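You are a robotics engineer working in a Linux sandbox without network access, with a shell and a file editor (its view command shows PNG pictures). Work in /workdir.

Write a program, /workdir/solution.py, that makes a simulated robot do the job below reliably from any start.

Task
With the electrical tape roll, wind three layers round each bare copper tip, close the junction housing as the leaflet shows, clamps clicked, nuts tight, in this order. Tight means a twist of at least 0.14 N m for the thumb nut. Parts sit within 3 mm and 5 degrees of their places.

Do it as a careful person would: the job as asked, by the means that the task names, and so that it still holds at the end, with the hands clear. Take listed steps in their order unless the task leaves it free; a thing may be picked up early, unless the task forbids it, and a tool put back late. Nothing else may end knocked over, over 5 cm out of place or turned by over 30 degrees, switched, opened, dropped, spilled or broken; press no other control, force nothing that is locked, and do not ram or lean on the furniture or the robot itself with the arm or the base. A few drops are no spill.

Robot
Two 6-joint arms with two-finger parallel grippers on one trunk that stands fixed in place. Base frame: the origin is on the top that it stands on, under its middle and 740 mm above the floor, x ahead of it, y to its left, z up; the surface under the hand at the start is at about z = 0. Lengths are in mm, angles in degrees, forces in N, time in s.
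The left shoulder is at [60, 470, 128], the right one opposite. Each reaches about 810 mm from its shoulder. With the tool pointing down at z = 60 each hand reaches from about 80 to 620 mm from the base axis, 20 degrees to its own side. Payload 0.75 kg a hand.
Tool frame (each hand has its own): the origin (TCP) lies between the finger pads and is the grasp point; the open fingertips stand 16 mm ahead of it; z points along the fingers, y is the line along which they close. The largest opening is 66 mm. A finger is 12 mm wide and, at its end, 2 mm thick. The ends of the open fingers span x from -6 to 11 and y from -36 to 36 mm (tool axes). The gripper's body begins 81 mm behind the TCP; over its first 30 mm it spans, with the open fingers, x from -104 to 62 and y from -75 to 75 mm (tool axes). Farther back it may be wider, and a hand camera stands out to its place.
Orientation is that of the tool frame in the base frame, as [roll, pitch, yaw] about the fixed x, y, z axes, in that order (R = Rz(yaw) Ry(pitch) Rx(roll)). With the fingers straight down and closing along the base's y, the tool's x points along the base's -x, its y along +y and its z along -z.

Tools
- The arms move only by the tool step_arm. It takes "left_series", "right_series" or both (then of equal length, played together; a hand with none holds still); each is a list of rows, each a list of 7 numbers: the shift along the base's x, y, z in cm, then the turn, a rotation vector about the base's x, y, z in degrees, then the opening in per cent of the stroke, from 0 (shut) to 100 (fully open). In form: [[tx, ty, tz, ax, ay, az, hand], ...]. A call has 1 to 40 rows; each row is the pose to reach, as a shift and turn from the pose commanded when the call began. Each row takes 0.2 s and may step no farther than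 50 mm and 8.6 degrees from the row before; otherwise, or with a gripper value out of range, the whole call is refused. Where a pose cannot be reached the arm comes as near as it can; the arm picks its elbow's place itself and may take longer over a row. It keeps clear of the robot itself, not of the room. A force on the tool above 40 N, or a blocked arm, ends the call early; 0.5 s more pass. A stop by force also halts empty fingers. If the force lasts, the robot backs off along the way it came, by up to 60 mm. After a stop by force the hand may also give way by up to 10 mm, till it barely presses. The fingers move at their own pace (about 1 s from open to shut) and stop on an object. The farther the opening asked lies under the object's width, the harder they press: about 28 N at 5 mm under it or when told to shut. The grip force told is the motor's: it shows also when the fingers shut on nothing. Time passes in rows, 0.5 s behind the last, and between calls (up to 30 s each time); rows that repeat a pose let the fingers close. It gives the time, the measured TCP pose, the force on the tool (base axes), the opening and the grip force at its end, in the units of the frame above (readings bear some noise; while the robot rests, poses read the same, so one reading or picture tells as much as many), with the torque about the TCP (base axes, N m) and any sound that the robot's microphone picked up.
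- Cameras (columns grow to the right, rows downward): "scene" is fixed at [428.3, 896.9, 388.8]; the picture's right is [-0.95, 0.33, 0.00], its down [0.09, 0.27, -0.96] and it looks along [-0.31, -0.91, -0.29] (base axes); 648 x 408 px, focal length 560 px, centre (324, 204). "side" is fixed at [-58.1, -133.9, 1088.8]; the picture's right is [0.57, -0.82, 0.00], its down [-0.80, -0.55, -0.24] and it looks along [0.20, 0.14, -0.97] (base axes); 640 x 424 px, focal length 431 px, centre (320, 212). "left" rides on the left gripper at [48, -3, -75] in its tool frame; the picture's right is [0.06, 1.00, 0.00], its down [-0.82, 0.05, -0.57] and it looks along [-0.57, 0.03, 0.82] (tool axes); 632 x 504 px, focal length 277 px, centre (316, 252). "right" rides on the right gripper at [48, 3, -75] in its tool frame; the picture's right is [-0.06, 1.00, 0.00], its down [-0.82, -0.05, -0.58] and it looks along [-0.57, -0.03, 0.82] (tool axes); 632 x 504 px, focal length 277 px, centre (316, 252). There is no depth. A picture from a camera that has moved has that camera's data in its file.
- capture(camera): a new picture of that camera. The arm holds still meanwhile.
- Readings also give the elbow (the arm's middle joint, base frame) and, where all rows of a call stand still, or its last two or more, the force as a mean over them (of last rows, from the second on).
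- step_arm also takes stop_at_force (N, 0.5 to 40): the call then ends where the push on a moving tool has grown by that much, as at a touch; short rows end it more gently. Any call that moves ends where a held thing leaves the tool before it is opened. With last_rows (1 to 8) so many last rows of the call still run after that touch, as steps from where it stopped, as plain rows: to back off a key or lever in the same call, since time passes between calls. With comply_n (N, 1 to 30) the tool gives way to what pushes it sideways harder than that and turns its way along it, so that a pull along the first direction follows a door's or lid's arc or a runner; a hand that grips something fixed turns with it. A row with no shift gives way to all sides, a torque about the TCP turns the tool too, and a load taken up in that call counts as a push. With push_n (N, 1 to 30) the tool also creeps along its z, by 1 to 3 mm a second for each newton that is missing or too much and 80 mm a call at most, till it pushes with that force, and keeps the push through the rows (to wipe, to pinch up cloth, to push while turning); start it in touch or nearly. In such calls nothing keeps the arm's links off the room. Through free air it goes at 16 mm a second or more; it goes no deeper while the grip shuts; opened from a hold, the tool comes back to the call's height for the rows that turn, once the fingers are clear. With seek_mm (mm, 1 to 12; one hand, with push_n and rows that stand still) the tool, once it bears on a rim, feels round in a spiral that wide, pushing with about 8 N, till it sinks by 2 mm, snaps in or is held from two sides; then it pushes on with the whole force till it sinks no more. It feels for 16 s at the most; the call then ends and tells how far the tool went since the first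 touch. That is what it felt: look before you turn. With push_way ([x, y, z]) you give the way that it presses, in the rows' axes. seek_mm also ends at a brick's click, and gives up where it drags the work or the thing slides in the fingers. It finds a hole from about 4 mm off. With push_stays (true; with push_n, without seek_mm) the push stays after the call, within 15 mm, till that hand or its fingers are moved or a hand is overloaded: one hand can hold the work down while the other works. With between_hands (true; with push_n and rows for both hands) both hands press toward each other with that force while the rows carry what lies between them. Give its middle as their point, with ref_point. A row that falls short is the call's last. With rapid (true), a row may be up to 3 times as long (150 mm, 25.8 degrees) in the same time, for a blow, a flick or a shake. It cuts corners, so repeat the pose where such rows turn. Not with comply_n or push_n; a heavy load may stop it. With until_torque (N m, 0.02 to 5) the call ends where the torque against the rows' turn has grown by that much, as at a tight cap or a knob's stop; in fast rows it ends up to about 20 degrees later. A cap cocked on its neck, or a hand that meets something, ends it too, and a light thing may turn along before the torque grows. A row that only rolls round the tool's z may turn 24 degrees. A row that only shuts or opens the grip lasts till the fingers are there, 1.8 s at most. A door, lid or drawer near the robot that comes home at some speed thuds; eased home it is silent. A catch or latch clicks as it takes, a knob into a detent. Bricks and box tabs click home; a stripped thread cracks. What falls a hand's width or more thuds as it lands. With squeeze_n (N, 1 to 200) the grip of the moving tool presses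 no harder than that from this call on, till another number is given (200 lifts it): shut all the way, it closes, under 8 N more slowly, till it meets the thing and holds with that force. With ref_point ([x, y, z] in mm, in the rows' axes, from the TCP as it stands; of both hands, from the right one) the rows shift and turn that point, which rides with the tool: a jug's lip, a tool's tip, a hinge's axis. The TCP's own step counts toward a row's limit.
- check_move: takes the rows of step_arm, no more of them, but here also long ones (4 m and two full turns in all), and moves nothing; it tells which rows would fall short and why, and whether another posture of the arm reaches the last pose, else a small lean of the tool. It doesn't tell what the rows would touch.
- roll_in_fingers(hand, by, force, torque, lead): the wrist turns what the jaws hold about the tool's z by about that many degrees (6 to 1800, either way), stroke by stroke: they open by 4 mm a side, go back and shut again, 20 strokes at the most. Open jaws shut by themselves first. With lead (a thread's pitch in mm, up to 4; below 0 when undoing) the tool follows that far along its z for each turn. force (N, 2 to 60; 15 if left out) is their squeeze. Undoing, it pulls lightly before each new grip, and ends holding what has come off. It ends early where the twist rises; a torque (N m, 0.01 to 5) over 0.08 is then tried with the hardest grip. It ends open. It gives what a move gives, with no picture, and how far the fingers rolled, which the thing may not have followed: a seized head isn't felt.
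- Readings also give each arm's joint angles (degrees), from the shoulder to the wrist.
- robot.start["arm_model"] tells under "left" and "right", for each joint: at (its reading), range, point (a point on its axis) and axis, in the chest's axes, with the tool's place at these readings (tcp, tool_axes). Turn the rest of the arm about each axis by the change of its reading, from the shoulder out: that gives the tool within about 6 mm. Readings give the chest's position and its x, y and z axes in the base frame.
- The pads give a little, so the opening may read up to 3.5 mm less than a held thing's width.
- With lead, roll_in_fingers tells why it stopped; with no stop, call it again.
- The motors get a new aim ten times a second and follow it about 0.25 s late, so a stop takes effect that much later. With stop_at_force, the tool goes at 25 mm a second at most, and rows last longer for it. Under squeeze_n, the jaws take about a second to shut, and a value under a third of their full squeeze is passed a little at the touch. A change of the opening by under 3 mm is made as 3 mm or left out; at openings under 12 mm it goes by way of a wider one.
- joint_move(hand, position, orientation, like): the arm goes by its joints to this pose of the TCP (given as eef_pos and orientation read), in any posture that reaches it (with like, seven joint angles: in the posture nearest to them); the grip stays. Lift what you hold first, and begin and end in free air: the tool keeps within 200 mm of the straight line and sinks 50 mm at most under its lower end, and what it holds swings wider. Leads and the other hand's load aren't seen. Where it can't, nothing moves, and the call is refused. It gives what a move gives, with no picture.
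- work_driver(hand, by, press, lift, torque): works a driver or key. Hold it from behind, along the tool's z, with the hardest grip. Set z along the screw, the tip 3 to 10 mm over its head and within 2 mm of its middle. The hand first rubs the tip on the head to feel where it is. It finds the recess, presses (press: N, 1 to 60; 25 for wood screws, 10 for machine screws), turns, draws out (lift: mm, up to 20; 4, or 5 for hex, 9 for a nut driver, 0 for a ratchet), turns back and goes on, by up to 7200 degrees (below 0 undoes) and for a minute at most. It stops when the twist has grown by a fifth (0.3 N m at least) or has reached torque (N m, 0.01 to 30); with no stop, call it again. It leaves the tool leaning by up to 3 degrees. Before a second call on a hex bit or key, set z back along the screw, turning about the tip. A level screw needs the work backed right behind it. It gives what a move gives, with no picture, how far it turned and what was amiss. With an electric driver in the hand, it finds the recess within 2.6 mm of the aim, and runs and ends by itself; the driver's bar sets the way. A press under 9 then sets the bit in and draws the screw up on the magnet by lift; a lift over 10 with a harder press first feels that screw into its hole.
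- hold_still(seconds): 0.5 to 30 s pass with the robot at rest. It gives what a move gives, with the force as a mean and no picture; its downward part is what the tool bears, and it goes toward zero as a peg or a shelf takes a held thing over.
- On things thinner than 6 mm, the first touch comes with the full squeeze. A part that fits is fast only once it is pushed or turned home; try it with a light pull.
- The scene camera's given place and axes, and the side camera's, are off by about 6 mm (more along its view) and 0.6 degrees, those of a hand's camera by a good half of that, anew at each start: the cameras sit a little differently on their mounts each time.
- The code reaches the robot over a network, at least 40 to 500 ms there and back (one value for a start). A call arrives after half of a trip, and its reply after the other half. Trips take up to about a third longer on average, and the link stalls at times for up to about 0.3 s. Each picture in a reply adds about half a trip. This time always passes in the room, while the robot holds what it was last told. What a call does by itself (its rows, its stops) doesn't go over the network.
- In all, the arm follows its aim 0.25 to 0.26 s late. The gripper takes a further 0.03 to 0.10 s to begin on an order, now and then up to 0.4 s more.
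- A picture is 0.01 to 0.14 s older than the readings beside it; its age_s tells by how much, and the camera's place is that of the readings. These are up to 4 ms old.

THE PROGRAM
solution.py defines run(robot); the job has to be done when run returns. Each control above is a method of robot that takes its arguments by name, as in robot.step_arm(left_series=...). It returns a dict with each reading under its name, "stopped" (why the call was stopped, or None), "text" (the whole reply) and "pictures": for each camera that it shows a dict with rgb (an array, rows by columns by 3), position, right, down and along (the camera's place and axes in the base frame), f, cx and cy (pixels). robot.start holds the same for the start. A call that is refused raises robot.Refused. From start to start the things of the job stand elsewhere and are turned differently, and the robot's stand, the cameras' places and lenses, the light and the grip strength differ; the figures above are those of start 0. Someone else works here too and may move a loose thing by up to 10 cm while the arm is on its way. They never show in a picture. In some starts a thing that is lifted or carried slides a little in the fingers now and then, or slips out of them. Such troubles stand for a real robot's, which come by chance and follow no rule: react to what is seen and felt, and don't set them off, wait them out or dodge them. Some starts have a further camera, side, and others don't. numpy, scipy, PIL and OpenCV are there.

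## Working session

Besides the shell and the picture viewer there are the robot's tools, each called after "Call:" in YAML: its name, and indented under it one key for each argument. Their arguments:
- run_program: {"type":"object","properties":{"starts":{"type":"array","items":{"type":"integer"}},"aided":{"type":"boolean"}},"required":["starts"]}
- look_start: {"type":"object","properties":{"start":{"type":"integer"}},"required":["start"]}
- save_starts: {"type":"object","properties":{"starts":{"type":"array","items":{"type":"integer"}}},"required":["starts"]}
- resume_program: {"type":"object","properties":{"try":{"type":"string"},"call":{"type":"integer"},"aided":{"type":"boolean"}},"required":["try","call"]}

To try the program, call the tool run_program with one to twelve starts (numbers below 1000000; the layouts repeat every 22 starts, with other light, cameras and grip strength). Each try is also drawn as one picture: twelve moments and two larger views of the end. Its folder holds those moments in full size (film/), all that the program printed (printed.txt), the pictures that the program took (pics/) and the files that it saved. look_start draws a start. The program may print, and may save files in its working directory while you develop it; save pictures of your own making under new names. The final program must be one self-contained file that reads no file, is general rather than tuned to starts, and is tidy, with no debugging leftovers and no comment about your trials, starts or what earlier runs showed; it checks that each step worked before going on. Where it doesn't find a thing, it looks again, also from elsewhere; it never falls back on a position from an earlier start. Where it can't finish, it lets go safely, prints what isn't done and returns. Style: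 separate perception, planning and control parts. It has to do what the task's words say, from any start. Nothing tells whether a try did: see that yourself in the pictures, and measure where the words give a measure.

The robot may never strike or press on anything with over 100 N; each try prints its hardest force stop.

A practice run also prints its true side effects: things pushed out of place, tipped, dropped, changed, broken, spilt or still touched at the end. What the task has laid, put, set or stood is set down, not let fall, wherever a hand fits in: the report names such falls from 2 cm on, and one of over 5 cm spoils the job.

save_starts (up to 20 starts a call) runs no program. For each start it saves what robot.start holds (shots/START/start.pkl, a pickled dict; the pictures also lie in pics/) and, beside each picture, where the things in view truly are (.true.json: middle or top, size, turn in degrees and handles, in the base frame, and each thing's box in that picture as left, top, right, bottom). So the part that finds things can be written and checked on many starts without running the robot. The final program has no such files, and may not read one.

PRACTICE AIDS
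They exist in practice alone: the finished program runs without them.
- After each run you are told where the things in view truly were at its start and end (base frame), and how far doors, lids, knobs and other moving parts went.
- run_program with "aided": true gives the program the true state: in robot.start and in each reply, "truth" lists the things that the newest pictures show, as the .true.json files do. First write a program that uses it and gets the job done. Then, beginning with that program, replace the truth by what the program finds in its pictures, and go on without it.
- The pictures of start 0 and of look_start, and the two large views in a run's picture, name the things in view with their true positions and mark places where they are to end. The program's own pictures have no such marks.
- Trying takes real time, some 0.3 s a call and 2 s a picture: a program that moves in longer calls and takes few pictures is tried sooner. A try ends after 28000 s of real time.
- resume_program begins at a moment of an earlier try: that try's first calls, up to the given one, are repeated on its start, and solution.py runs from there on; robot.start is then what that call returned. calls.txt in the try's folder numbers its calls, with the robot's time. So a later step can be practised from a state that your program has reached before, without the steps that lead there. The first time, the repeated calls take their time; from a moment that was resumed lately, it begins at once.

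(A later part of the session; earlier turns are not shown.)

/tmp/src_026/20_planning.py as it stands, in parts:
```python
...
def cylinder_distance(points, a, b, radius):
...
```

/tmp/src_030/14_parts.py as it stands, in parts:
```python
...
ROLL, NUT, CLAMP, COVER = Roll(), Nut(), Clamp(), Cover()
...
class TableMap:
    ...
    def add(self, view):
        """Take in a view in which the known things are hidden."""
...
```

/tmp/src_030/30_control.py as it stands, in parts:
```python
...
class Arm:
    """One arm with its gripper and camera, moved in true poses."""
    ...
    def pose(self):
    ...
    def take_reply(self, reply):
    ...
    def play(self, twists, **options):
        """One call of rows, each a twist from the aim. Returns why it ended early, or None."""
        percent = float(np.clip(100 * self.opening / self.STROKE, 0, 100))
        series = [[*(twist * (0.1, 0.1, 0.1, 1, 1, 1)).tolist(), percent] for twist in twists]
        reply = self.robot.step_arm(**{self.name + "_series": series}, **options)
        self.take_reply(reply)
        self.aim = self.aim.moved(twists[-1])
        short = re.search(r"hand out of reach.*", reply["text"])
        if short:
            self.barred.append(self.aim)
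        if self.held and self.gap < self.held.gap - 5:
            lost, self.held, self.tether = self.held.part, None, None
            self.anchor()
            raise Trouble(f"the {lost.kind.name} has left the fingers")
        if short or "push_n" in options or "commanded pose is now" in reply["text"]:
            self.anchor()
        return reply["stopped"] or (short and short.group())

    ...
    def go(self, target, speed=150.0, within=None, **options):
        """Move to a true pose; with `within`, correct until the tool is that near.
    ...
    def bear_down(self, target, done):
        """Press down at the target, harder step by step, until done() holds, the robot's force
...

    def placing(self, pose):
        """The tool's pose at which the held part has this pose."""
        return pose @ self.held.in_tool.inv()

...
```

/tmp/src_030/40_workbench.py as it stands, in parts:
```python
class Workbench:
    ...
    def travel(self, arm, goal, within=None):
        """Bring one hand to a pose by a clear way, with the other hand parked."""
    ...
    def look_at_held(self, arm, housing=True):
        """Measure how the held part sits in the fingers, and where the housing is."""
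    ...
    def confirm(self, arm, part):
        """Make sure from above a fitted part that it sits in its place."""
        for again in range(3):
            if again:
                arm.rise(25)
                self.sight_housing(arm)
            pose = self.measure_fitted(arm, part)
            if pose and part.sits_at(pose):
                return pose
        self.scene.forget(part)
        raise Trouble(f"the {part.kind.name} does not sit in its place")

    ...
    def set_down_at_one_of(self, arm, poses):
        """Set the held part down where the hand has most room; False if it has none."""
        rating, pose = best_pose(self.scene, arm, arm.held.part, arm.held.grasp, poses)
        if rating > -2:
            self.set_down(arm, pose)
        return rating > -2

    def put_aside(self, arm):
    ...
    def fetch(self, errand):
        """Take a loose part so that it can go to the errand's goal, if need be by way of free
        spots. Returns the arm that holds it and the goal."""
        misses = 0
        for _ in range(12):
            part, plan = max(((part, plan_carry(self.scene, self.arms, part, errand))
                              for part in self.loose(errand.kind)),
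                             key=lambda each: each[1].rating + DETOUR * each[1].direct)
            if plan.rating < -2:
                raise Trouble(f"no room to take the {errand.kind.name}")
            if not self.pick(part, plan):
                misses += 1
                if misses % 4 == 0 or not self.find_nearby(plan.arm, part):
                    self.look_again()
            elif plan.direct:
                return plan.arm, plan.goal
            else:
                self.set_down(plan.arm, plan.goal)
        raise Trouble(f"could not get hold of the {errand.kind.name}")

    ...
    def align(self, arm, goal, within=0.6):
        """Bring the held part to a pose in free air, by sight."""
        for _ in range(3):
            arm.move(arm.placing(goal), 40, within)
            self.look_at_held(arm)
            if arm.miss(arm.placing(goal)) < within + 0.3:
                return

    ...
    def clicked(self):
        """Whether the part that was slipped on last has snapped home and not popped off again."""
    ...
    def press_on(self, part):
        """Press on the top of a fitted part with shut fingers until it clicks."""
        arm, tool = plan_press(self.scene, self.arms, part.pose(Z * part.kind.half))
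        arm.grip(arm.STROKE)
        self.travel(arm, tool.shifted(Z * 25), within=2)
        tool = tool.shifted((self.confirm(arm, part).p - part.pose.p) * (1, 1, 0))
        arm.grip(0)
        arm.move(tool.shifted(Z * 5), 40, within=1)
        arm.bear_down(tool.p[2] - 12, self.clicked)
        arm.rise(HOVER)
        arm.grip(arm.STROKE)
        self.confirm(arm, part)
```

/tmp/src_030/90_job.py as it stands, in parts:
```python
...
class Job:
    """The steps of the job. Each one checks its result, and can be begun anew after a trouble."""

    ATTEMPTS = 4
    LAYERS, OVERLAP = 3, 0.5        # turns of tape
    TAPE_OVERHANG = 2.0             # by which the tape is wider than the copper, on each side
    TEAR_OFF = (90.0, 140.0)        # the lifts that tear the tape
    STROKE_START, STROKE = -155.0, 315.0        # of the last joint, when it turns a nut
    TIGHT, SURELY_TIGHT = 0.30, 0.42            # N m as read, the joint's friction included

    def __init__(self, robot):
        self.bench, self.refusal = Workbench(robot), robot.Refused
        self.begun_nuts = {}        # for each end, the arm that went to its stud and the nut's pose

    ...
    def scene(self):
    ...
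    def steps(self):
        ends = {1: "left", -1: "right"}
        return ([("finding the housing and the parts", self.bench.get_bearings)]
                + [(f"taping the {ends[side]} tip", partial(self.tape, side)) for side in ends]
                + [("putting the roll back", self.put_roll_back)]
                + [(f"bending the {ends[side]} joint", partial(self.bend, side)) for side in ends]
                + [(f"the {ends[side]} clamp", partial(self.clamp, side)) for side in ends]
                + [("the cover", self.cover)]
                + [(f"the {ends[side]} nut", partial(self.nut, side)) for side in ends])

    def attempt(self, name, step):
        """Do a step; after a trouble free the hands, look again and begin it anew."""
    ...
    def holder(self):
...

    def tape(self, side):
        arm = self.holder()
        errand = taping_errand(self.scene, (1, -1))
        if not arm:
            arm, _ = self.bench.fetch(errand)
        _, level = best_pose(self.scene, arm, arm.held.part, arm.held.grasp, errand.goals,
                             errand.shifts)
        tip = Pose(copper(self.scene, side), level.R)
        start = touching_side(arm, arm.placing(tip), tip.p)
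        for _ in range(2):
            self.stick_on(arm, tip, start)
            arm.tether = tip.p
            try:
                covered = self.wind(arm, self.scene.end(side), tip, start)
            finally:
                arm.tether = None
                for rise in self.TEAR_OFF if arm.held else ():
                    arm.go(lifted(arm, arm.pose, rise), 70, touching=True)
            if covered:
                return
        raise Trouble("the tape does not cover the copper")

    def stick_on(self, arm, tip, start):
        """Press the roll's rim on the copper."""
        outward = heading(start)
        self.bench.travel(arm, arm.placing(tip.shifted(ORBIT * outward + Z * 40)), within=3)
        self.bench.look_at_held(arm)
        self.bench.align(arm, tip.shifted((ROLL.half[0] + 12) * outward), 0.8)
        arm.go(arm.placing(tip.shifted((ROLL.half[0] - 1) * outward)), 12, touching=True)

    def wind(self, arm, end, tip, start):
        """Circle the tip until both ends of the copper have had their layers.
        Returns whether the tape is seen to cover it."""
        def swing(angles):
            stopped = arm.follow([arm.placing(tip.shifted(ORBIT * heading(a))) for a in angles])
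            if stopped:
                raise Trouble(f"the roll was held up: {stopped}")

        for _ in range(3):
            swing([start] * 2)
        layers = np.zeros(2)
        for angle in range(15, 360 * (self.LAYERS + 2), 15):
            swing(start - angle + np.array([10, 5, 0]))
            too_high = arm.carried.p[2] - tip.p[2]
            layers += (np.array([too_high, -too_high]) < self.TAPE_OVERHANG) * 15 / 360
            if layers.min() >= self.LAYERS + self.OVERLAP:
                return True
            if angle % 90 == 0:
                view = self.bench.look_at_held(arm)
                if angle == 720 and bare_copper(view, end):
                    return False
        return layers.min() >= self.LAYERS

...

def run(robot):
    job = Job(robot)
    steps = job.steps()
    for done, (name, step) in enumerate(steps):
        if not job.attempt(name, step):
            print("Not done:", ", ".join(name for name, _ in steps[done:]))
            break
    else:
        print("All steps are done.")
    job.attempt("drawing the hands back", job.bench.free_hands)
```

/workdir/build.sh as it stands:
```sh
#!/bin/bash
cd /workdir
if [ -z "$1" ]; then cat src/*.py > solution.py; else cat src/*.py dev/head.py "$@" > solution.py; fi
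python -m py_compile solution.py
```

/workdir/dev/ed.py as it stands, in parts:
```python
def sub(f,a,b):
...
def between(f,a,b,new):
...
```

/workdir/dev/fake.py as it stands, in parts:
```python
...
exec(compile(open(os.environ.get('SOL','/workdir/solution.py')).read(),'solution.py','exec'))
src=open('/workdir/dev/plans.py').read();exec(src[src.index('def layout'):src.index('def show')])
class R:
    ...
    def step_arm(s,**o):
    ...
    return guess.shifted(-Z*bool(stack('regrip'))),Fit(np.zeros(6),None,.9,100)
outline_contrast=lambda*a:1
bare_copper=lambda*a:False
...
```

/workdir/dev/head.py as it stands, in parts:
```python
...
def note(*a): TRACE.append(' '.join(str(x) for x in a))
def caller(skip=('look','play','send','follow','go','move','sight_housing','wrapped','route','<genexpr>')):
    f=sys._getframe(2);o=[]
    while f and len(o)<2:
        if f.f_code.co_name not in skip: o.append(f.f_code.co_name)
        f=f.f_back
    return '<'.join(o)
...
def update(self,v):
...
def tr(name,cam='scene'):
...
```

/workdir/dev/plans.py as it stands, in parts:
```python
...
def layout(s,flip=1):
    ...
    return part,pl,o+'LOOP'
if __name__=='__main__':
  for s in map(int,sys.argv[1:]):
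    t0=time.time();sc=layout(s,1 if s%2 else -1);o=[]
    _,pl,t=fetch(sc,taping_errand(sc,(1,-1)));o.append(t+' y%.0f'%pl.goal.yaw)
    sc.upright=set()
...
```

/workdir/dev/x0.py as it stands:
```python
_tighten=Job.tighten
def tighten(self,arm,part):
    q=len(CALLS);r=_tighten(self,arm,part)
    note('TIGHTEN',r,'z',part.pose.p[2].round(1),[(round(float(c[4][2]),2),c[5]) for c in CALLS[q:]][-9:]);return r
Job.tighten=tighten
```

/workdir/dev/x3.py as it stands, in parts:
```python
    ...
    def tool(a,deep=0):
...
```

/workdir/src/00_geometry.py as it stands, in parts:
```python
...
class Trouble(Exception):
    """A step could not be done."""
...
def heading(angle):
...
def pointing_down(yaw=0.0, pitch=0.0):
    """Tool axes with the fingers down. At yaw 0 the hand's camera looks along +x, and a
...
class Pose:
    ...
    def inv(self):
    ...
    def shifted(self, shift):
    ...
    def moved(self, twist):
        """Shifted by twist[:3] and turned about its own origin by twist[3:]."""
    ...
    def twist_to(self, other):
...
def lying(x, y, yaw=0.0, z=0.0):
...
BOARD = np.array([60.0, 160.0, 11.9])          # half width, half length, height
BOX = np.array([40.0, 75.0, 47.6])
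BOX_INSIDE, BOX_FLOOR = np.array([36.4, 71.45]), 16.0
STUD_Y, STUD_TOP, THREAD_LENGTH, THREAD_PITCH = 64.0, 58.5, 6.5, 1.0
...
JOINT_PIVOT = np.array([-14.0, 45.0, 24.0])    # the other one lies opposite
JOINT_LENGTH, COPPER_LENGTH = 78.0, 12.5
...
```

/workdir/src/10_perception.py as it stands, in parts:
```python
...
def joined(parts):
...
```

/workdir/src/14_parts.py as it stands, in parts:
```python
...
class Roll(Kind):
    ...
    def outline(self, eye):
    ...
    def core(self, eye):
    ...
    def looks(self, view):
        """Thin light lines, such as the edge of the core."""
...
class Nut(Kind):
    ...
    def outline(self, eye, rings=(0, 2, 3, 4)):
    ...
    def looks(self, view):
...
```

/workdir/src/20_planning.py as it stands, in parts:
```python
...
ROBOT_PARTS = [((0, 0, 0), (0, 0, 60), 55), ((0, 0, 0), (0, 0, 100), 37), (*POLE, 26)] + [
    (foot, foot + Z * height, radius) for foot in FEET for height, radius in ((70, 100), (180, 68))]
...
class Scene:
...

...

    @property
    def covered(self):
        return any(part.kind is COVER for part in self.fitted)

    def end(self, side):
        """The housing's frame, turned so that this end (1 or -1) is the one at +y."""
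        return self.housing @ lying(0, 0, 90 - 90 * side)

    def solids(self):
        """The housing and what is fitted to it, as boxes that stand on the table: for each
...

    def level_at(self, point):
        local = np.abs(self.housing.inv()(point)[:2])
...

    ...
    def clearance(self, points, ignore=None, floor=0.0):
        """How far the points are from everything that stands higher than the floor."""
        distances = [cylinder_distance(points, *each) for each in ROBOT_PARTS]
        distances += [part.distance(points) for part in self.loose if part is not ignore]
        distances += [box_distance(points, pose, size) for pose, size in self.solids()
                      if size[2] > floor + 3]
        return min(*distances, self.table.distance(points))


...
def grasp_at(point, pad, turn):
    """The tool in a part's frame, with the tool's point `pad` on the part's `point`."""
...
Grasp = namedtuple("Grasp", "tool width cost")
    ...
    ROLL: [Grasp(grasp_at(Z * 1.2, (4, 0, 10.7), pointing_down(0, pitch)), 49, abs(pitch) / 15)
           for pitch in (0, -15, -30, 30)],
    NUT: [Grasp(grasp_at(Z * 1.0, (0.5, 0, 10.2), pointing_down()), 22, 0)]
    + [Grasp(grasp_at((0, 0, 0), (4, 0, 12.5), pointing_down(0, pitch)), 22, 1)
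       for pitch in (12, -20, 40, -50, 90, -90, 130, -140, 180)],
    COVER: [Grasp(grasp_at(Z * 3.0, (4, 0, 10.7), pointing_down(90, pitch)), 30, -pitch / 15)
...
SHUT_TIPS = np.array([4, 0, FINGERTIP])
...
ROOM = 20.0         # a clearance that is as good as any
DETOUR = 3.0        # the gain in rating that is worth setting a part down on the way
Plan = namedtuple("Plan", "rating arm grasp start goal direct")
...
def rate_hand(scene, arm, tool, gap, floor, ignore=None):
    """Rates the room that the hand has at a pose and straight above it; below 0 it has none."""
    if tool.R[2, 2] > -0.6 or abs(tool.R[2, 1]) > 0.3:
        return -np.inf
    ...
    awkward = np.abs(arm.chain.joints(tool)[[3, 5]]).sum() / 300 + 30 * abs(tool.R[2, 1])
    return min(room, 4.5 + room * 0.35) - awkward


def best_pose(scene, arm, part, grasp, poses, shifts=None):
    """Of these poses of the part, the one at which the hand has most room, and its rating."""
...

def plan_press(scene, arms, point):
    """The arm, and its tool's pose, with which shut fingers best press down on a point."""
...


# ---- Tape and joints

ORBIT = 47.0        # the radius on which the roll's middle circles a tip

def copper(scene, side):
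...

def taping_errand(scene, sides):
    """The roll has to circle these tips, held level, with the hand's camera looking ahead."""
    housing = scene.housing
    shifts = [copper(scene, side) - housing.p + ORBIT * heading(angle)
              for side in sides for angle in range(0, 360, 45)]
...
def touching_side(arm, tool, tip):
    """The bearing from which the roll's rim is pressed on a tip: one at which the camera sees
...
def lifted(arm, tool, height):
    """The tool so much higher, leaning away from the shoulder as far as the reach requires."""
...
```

```bash
cd /workdir && python - <<'EOF'
exec(open('/workdir/dev/ed.py').read())
between('14_parts.py','''        near = scale > 1.8''','\n\nclass Nut','''        core = self.looks(view) * (1 if scale < 1.8 else view.brown)
        stages = [(self.core, reach, core) for reach in reaches + [3]]
        if scale < 1.8:
            return stages
        return stages + [(lambda eye: joined([self.core(eye), self.outline(eye)]), 2, None)]
''')
EOF
python dev/heldroll2.py
```

```text
 023_start33 0.5/0.4(87/87) 0.5/0.5(91/91) 0.5/0.5(91/89) 0.5/0.5(92/93) 0.5/0.5(89/88) 0.5/0.5(94/95) 0.5/0.5(82/82) 0.5/0.5(94/93) 0.5/0.5(87/87) 
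 023_start60 1.9/1.9(88/92) 1.9/1.9(86/84) 1.9/1.9(87/85) 1.5/1.6(94/92) 1.2/1.5(62/60) 1.4/1.4(88/88) 1.4/1.5(83/83) 0.9/1.6(68/81) 0.8/1.0(65/67) 
 023_start66 0.8/0.8(95/95) 0.8/0.8(93/93) 0.7/0.7(93/92) 0.6/0.7(92/92) 0.7/0.8(93/92) 0.7/0.8(97/97) 0.7/0.8(89/89) 0.6/0.7(93/93) 0.7/0.8(92/93) 
 023_start67 0.8/1.0(75/79) 0.9/1.0(96/94) 0.9/1.0(92/92) 0.8/0.9(91/92) 0.9/1.0(92/92) 0.8/1.0(85/85) 0.9/1.0(95/95) 0.9/1.0(86/90) 0.9/1.0(92/93) 
 023_start68 0.6/0.6(84/84) 0.6/0.6(85/88) 0.4/0.5(88/88) 0.5/0.6(87/89) 0.5/0.6(86/87) 0.4/0.3(82/77) 0.5/0.6(86/86) 0.4/0.5(83/83) 0.5/0.6(87/88) 
 023_start69 1.5/1.9(85/88) 1.5/2.0(79/92) 1.6/1.9(79/88) 1.4/2.1(78/93) 1.2/1.8(77/85) 1.2/1.7(78/82) 1.6/2.1(87/92) 1.5/2.0(80/88) 1.2/2.0(78/91) 
 023_start70 1.1/1.5(83/88) 1.4/1.8(86/89) 1.1/1.5(74/80) 0.9/1.4(72/70) 1.5/1.9(83/89) 1.2/1.7(74/86) 1.2/1.6(80/81) 1.0/1.8(71/82) 1.5/1.9(82/91) 
 023_start71 0.9/1.0(82/81) 0.8/1.0(74/75) 0.7/0.8(77/76) 0.7/0.8(75/75) 0.8/0.8(75/75) 0.7/1.2(76/87) 0.8/1.2(79/87) 0.5/0.7(80/87) 0.1/0.2(75/75) 
 023_start72 0.4/0.7(80/80) 1.0/1.1(92/91) 0.5/0.7(78/78) 0.5/0.7(76/78) 0.4/0.9(75/79) 0.5/0.8(77/77) 0.5/0.8(77/81) 0.6/0.9(82/88) 0.6/1.0(75/83) 
 023_start73 0.9/1.0(94/92) 1.1/1.4(67/70) 0.8/0.9(91/90) 0.8/0.9(94/94) 0.8/0.9(86/86) 0.9/0.9(93/93) 0.9/1.0(88/89) 0.9/0.9(96/96) 0.8/0.9(87/87) 
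 025_start102 1.3/2.3(74/90) 1.9/2.3(86/89) 1.7/2.1(84/82) 1.8/2.2(91/87) 1.9/2.2(88/88) 2.0/2.2(95/93) 1.8/2.2(84/83) 1.9/2.2(94/90) 1.9/2.3(88/87) 
 025_start103 2.9/4.1(76/90) 2.6/4.3(67/91) 2.6/4.1(72/87) 2.6/4.0(65/74) 2.7/4.3(63/87) 2.6/3.9(69/81) 2.7/4.2(72/88) 2.6/4.1(64/77) 2.8/4.3(68/87) 
 025_start71 0.5/0.6(80/80) 0.5/0.8(78/88) 0.3/0.3(77/77) 0.4/0.7(78/84) 0.5/0.7(82/85) 0.3/0.3(74/74) 0.4/0.6(75/77) 0.3/0.3(78/79) 0.5/0.8(79/83) 
 025_start83 1.2/1.2(95/95) 1.2/1.3(91/92) 0.9/1.0(85/84) 1.1/1.2(92/95) 1.2/1.3(92/92) 1.2/1.3(91/92) 1.2/1.4(90/91) 1.0/1.1(91/91) 1.2/1.3(92/92) 
 025_start84 0.3/0.2(85/85) 0.3/0.3(88/88) 0.3/0.1(86/87) 0.0/-0.5(55/53) 0.3/0.1(85/88) 0.3/0.2(92/91) 0.3/0.3(81/83) 0.1/-0.1(87/85) 0.2/0.2(85/86) 
 025_start85 1.0/1.1(93/93) 1.0/1.1(93/93) 1.0/1.1(85/88) 1.0/1.1(92/92) 1.1/1.1(91/92) 1.1/1.2(92/91) 1.1/1.3(87/88) 1.0/1.1(90/91) 1.0/1.1(88/90) 
 025_start86 -0.7/-0.8(78/80) -1.1/-1.3(85/86) -1.1/-1.5(88/83) -1.0/-1.4(85/80) -1.0/-1.3(87/87) -1.2/-1.4(80/82) -1.1/-1.4(85/84) -1.0/-1.2(85/88) -1.1/-1.3(87/88) 
 025_start87 1.0/1.3(86/85) 1.2/1.4(91/90) 1.2/1.4(89/90) 1.3/1.4(91/88) 1.3/1.4(96/93) 1.2/1.4(87/89) 1.3/1.5(98/98) 1.2/1.4(86/87) 1.2/1.3(92/90) 
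 025_start96 0.8/0.9(92/91) 0.8/0.8(85/85) 0.7/0.9(82/88) 0.6/0.8(69/72) 0.8/1.0(82/87) 0.9/1.0(90/89) 0.8/0.9(86/85) 0.6/0.9(70/77) 0.7/0.9(78/83) 
 025_start97 0.2/0.1(87/87) 0.0/0.0(85/86) 0.0/-0.1(82/79) 0.1/0.1(85/83) 0.0/-0.0(83/82) 0.1/0.1(87/87) 0.1/0.0(94/95) 0.0/0.0(87/87) 0.1/0.0(88/87) 
 028_start111 0.4/0.5(84/85) 0.5/0.7(94/91) 0.4/0.6(87/90) 0.5/0.6(93/94) 0.4/0.6(84/87) 0.5/0.6(96/95) 0.4/0.6(81/83) 0.6/0.7(96/93) 0.4/0.6(86/87) 
 028_start112 0.2/0.4(80/80) -4.0/-4.6(93/92) -4.0/-4.9(89/78) -3.5/-5.2(71/79) -3.7/-5.0(81/83) -3.8/-5.2(79/81) -3.7/-5.2(68/78) -3.8/-5.2(78/78) -3.7/-4.9(78/85) 
 028_start114 0.4/0.6(83/84) 1.0/1.1(92/92) 0.7/0.8(82/82) 0.7/0.8(84/84) 0.9/1.1(87/93) 0.5/0.6(81/82) 0.8/1.1(84/91) 0.6/0.8(82/84) 0.8/1.1(84/90) 
 028_start115 0.6/0.8(85/85) 0.7/1.1(83/90) 0.8/1.1(83/88) 0.5/0.6(84/85) 0.5/0.6(85/85) 0.6/0.8(86/89) 0.6/0.7(82/82) 0.6/0.6(87/86) 0.6/0.7(87/85) 
 028_start119 0.0/0.0(91/91) 0.1/0.1(93/93) -0.0/-0.0(87/87) 0.0/-0.0(86/85) 0.1/0.1(90/89) 0.0/-0.0(92/92) -0.0/-0.0(94/94) 0.1/0.1(87/87) 0.1/0.1(89/89) 
 028_start120 -0.0/-0.1(90/89) -0.1/-0.1(93/93) -0.1/-0.1(89/88) -0.1/-0.1(95/95) -0.1/-0.1(92/91) -0.1/-0.1(91/91) -0.2/-0.3(80/80) -0.1/-0.1(94/94) -0.0/-0.1(92/90) 
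```

```bash
cd /workdir && cat > /tmp/e4.py <<'EOF'
exec(open('/workdir/dev/ed.py').read())
f='20_planning.py'
between(f,'    def solids(self):','    def level_at','''    def solids(self, from_inside=False):
        """The housing and what is fitted to it, as blocks that stand on the table: for each
        the pose of its foot, and its half width, half length and height. The box is one block,
        or from inside four thick walls."""
        solids = [(self.housing, BOARD)] + ([] if from_inside else [(self.housing, BOX)])
        x, y, z = JOINT_PIVOT
        for side in (1, -1):
            blocks = [((0, STUD_Y), (3, 3, STUD_TOP))]
            if side in self.upright:
                blocks.append(((x, y), (4, 4, z + JOINT_LENGTH)))
            elif from_inside:
                blocks.append(((x, y - JOINT_LENGTH / 2), (4, JOINT_LENGTH / 2, z + 4)))
            if from_inside:
                blocks.append(((0, STUD_Y), (7, 7, BOX[2])))
                blocks += [(foot, (*BOX_INSIDE, BOX[2])) for foot in np.diag(2 * BOX_INSIDE)]
            solids += [(self.end(side) @ lying(*foot), np.array(size)) for foot, size in blocks]
        return solids + [(lying(*part.pose.p[:2], part.pose.yaw), corner + Z * part.pose.p[2])
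                         for part in self.fitted for corner in part.kind.blocks()]

''')
sub(f,'''        distances = [cylinder_distance(points, *each) for each in ROBOT_PARTS]
''','''        over_open_box = self.level_at(points[points[:, 2].argmin()]) == BOX_FLOOR
        distances = [cylinder_distance(points, *each) for each in ROBOT_PARTS]
''')
sub(f,'for pose, size in self.solids()\n','for pose, size in self.solids(over_open_box)\n')
sub(f,'''           for pitch in (0, -15, -30, 30)],
''','''           for pitch in (0, -15, -30, 30)]
    + [Grasp(grasp_at((0, wall, 1.2), (4, 0, 10.7), pointing_down(0, pitch)), 7.5, 3)
       for wall in (-20.8, 20.8) for pitch in (0, -15)],
''')
between(f,'def plan_press','\n\n# ---- Tape','''def plan_press(scene, arms, part):
    """The arm, and its tool's pose, with which shut fingers best press down on a part."""
    top = part.pose(Z * part.kind.half)
    ways = [(arm, grasp_at(top, SHUT_TIPS, pointing_down(part.pose.yaw + turn)))
            for arm in arms for turn in (0, 180)]
    return max(ways, key=lambda way: rate_hand(scene, *way, 0, top[2])
               - np.linalg.norm(top - way[0].chain.shoulder) / 50)
''')
sub('30_control.py','self.gap < self.held.gap - 5:','self.gap < max(self.held.gap - 5, self.held.gap / 2):')
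sub('30_control.py','''    def placing(self, pose):''','''    @property
    def holds_well(self):
        """Whether the held part sits deep and straight enough in the fingers to bear a pull."""
        off = self.held.grasp.tool.inv().twist_to(self.held.in_tool)
        return abs(off[0]) < 5 and off[2] < 3 and abs(off[4]) < 8

    def placing(self, pose):''')
f='40_workbench.py'
sub(f,'plan_press(self.scene, self.arms, part.pose(Z * part.kind.half))','plan_press(self.scene, self.arms, part)')
sub(f,'arm.bear_down(tool.p[2] - 12, self.clicked)','arm.bear_down(tool, self.clicked)')
sub(f,'''        arm.rise(25)
        self.look_at_held(arm, housing=False)''','''        arm.rise(100 if self.scene.level_at(part.pose.p) == BOX_FLOOR else 25)
        self.look_at_held(arm, housing=False)''')
f='90_job.py'
sub(f,'ATTEMPTS = 4','ATTEMPTS = 5\n    TIDYING = "putting the roll back"           # the one step that no other depends on')
sub(f,'[("putting the roll back", self.put_roll_back)]','[(self.TIDYING, self.put_roll_back)]')
sub(f,'''        self.begun_nuts''','''        self.wound = set()          # the ends whose tips have their layers
        self.begun_nuts''')
between(f,'    def tape(self, side):','    def wind','''    def tape(self, side):
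        bench, errand = self.bench, taping_errand(self.scene)
        for rounds_left in (3, 2, 1, 0):
            arm = self.holder() or bench.fetch(errand)[0]
            _, level = best_pose(self.scene, arm, arm.held.part, arm.held.grasp, errand.goals,
                                 errand.shifts)
            tip = Pose(copper(self.scene, side), level.R)
            start = touching_side(arm, arm.placing(tip), tip.p)
            bench.travel(arm, arm.placing(tip.shifted(ORBIT * heading(start) + Z * 40)), within=3)
            bench.look_at_held(arm)
            if rounds_left > 1 and not arm.holds_well:
                bench.put_aside(arm)
                continue
            try:
                if side not in self.wound:
                    self.stick_on(arm, tip, heading(start))
                    if self.wind(arm, self.scene.end(side), tip, start):
                        self.wound.add(side)
            finally:
                self.tear_off(arm)
            if side in self.wound:
                return
        raise Trouble("the tape does not cover the copper")

    def stick_on(self, arm, tip, outward):
        """Press the roll's rim on the copper."""
        self.bench.align(arm, tip.shifted((ROLL.half[0] + 12) * outward), 0.8)
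        arm.go(arm.placing(tip.shifted((ROLL.half[0] - 1) * outward)), 12, touching=True)
        arm.tether = tip.p

    def tear_off(self, arm):
        arm.tether = None
        for rise in self.TEAR_OFF if arm.held else ():
            arm.go(lifted(arm, arm.pose, rise), 70, touching=True)

''')
sub('20_planning.py','''def taping_errand(scene, sides):
    """The roll has to circle these tips, held level, with the hand's camera looking ahead."""
    housing = scene.housing
''','''def taping_errand(scene):
    """The roll has to circle both tips, held level, with the hand's camera looking ahead."""
    housing, sides = scene.housing, (1, -1)
''')
sub(f,'''        for _ in range(2):
            if not self.bench.clicked():''','''        for _ in range(3):
            if not self.bench.clicked():''')
between(f,'def run(robot):',None,'''def run(robot):
    job, not_done, can_go_on = Job(robot), [], True
    for name, step in job.steps():
        if not can_go_on:
            not_done.append(name)
        elif not job.attempt(name, step):
            not_done.append(name)
            can_go_on = job.draw_back() and name == job.TIDYING
    if can_go_on:
        job.draw_back()
    print("Not done: " + ", ".join(not_done) if not_done else "All steps are done.")
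''')
sub(f,'''    # ---- Tape
''','''    def draw_back(self):
        return self.attempt("drawing the hands back", self.bench.free_hands)

    # ---- Tape
''')
sub('/workdir/dev/plans.py','taping_errand(sc,(1,-1))','taping_errand(sc)')
sub('/workdir/dev/fake.py','outline_contrast=lambda*a:1','Kind.contrast=Roll.contrast=lambda*a:1')
EOF
python /tmp/e4.py; cat > dev/boxplan.py <<'EOF'
src=open('/workdir/dev/plans.py').read();exec(src[:src.index("if __name__")])
rng=np.random.default_rng(int(sys.argv[1]))
for k in range(10):
    sc=layout(int(rng.integers(22)))
    while True:
        p=rng.uniform(-1,1,2)*(11.9,40)
        if min(np.linalg.norm(p-s*JOINT_PIVOT[:2]) for s in(1,-1))>27.5 and abs(p[1])<32.5: break
    part=[x for x in sc.loose if x.kind is ROLL][0];part.pose=sc.housing@Pose((*p,24.5))
    t=time.time();_,pl,o=fetch(sc,taping_errand(sc));print(p,o,'%.0fs'%(time.time()-t),flush=True)
EOF
export OMP_NUM_THREADS=1; python dev/boxplan.py 1 & python dev/boxplan.py 2 > /tmp/b2; wait; cat /tmp/b2
```

```text
[ 10.68 -15.05] R0/w49,t1>1@300,0+L8/w49,t15>15 11s
[-2.16  3.97] R-1/w49,t15>15 3s
[6.03 3.05] L-0/w49,t15>15 3s
[-4.68 -3.72] L-1/w49,t15>15 3s
[-5.23 -1.18] L0/w49,t15>15 3s
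[5.35 3.3 ] R0/w49,t1>1 2s
[ 2.94 22.13] R0/w49,t1>1 3s
[-10.96   2.29] R0/w49,t15>15 2s
[-10.42  11.31] L1/w7,t15>15@300,0+L8/w49,t15>15 11s
[8.39 7.44] R1/w49,t15>15 3s
[-9.71  8.01] R3/w7,t1>1@300,20+L8/w49,t15>15 10s
[-10.59 -18.  ] R4/w7,t1>1@300,20+R9/w49,t1>1 9s
[-1.6  13.54] R1/w49,t1>1 3s
[-1.84 10.65] L1/w49,t1>1@300,40+L8/w49,t15>15 10s
[ 4.36 -8.67] R0/w49,t1>1 2s
[ -7.44 -12.32] L-0/w49,t15>15 3s
[ 9.31 22.05] R0/w49,t1>1 2s
[-0.69 15.5 ] R-1/w49,t15>15 3s
[ -9.41 -23.85] R0/w49,t1>1 2s
[ 9.15 14.38] R-0/w49,t1>1 2s
```

```bash
cd /workdir && cat > /tmp/e5.py <<'EOF'
exec(open('/workdir/dev/ed.py').read())
f='20_planning.py'
sub(f,'return min(room, 4.5 + room * 0.35) - awkward','return min(2 * room - 4, room, 4.5 + room * 0.35) - awkward')
sub(f,'"""Rates the room that the hand has at a pose and straight above it; below 0 it has none."""','"""Rates the room that the hand has at a pose and straight above it."""')
sub(f,'7.5, 3)','7.5, 1.5)')
sub(f,'DETOUR = 3.0 ','NO_ROOM = -6.0      # the rating below which the hand does not fit\nDETOUR = 3.0 ')
f='40_workbench.py'
sub(f,'if rating > -2:','if rating > NO_ROOM:');sub(f,'return rating > -2','return rating > NO_ROOM');sub(f,'plan.rating < -2','plan.rating < NO_ROOM')
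EOF
python /tmp/e5.py; grep -n "\-2\b" src/[2-9]*.py | grep -i "rating"; export OMP_NUM_THREADS=1; python dev/boxplan.py 1 & python dev/boxplan.py 2 > /tmp/b2; wait; cat /tmp/b2
```

```text
[ 10.68 -15.05] L1/w7,t1>1@300,0+L8/w49,t15>15 11s
[-2.16  3.97] R-1/w7,t1>1@300,-100+L8/w49,t15>15 10s
[6.03 3.05] R2/w7,t1>1@300,0+L8/w49,t15>15 11s
[-4.68 -3.72] L3/w7,t1>1@300,-60+L8/w49,t15>15 11s
[-5.23 -1.18] R1/w7,t15>15@300,-80+L8/w49,t15>15 11s
[5.35 3.3 ] R2/w7,t1>1@300,-60+R9/w49,t1>1 11s
[ 2.94 22.13] R-3/w49,t1>1 3s
[-10.96   2.29] R4/w7,t15>15@300,-60+R9/w49,t1>1 10s
[-10.42  11.31] L3/w7,t15>15@300,0+L8/w49,t15>15 11s
[8.39 7.44] R0/w49,t15>15 3s
[-9.71  8.01] R4/w7,t1>1@300,20+L8/w49,t15>15 11s
[-10.59 -18.  ] R5/w7,t1>1@300,-60+R9/w49,t1>1 10s
[-1.6  13.54] R-3/w49,t1>1 3s
[-1.84 10.65] R-1/w7,t1>1@300,40+L8/w49,t15>15 11s
[ 4.36 -8.67] R2/w7,t15>15@300,-60+R9/w49,t1>1 10s
[ -7.44 -12.32] R2/w7,t1>1@300,-80+L8/w49,t15>15 11s
[ 9.31 22.05] R1/w7,t15>15@300,-60+R9/w49,t1>1 10s
[-0.69 15.5 ] L-1/w7,t1>1@300,80+L8/w49,t15>15 11s
[ -9.41 -23.85] L1/w7,t15>15@300,-60+R9/w49,t1>1 10s
[ 9.15 14.38] R4/w7,t1>1@300,-60+R9/w49,t1>1 10s
```

```bash
cd /workdir && cat > dev/x16.py <<'EOF'
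# practice only: let each kind of part go once in mid carry, to try the recovery
_play2=Arm.play
LEFT={}
def play2(self,twists,**o):
    if not LEFT:
        r=np.random.default_rng(int(time.time()*1e3+self.q[0]*1e3)%2**31)
        LEFT.update({ROLL:r.uniform(60,3400),CLAMP:r.uniform(40,700),COVER:r.uniform(40,300),NUT:r.uniform(40,600)})
    if self.held and not o and caller().split('<')[0] in('travel','rise','tear_off','swing'):
        k=self.held.part.kind;d=np.cumsum(np.linalg.norm(np.diff([np.zeros(6)]+list(twists),axis=0)[:,:3],axis=1))
        if d[-1]>LEFT[k]:
            i=int((d>LEFT[k]).argmax());LEFT[k]=np.inf;aims=[self.aim.moved(t) for t in twists]
            g=min(100,100*(self.gap+6)/self.STROKE)
            rows=list(twists)+[twists[-1]]*max(0,min(40,i+12)-len(twists))
            self.take_reply(self.robot.step_arm(**{self.name+'_series':[[*(t*(.1,.1,.1,1,1,1)).tolist(),g if i-2<=j<=i+2 else 0] for j,t in enumerate(rows)]}))
            self.aim=aims[-1];H=B[0].scene.housing.p
            print('DROP',k.name,caller(),(aims[i].p-H).round(),[(np.round(np.subtract(c,H)).tolist(),t) for c,t,y in tr(k.name.split()[-1]) or []])
            return _play2(self,[np.zeros(6)]*2)
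        LEFT[k]-=d[-1]
    return _play2(self,twists,**o)
Arm.play=play2
EOF
sed -i "s/def caller(skip=('look','play',/def caller(skip=('look','play','play2',/" dev/head.py
./build.sh dev/x0.py && python dev/fake.py 9 2>&1 | tail -5 && ./build.sh dev/x0.py dev/x16.py; grep "plan" /tmp/fk/trace.txt | cut -c1-120
```

```text
solution.py:2354: DeprecationWarning: Pickle, copy, and deepcopy support will be removed from itertools in Python 3.14.
  _P(open('cp_%s.pkl'%name,'wb')).dump(JOB[0].__dict__)
All steps are done.
calls 545 clock 983.0000000000005
plan tape roll [  39.  -326.     8.5] -> 7.8 right stop [300.    0.    8.5] 49 [ 0.1 -0.5 -0.9] [-0.1  0.5 -0.9] 8.0s
plan tape roll [299.3   0.3   8.5] -> 7.8 left direct [180.   0.   0.] 49 [-0.1 -0.2 -1. ] [ 0.2 -0.2 -1. ] 3.0s
plan tape roll [300.2 160.6   8.5] -> 7.8 left direct [180.   0.   0.] 49 [ 0.2 -0.2 -1. ] [ 0.2 -0.2 -1. ] 2.7s
plan tape roll [299.8 160.    8.5] -> 6.4 right direct [  39.  -326.     8.5] 49 [ 0.   0.5 -0.9] [ 0.1 -0.5 -0.9] 6.4s
plan lead clamp [ 88. 230.   8.] -> 6.8 left stop [300. 160.   8.] 40 [-0.  0. -1.] [-0.  0. -1.] 7.9s
plan lead clamp [ 20. 280.   8.] -> 6.8 left stop [300. 160.   8.] 40 [-0. -0. -1.] [-0.  0. -1.] 7.9s
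plan lead clamp [300.2 160.3   8. ] -> 7.0 left stop [160. 220.  10.] 40 [-0.   0.6 -0.8] [-0.7 -0.4 -0.6] 7.8s
plan lead clamp [ 20. 280.   8.] -> 6.8 left stop [160. 220.   8.] 40 [-0. -0. -1.] [-0. -0. -1.] 7.7s
plan lead clamp [160.1 220.2  10. ] -> 10.6 left direct [180.  112.5  21.9] 40 [ 0.  0. -1.] [ 0.  0. -1.] 0.1s
plan lead clamp [ 20. 280.   8.] -> 6.8 left stop [300. 160.   8.] 40 [-0. -0. -1.] [-0.  0. -1.] 7.6s
plan lead clamp [ 20. 280.   8.] -> 6.6 left stop [300. 160.   8.] 40 [-0. -0. -1.] [-0.  0. -1.] 7.6s
plan lead clamp [300.1 160.2   8. ] -> 7.0 left stop [300. 160.  10.] 40 [-0.   0.6 -0.8] [-0.  -0.8 -0.6] 7.5s
plan lead clamp [299.8 160.1  10. ] -> 9.2 left direct [ 180.  -112.5   21.9] 40 [-0.  -0.3 -0.9] [-0.  -0.3 -0.9] 0.1s
plan cover [238. 447.  10.] -> 9.2 left direct [180.    0.   57.6] 30 [-0.1  0.2 -1. ] [-0.  -0.3 -1. ] 0.0s
plan cover [238. 447.  10.] -> 9.2 left direct [180.    0.   57.6] 30 [-0.1  0.2 -1. ] [-0.  -0.3 -1. ] 0.0s
plan thumb nut [  43. -105.    8.] -> 9.0 right direct [180.   64.   66.5] 22 [ 0.  0. -1.] [ 0.  0. -1.] 0.7s
plan thumb nut [  92. -173.    8.] -> 11.3 right direct [180.   64.   66.5] 22 [ 0.  0. -1.] [ 0.  0. -1.] 0.7s
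plan thumb nut [  43. -105.    8.] -> 9.0 right direct [180.  -64.   66.5] 22 [ 0.  0. -1.] [ 0.  0. -1.] 0.7s
```

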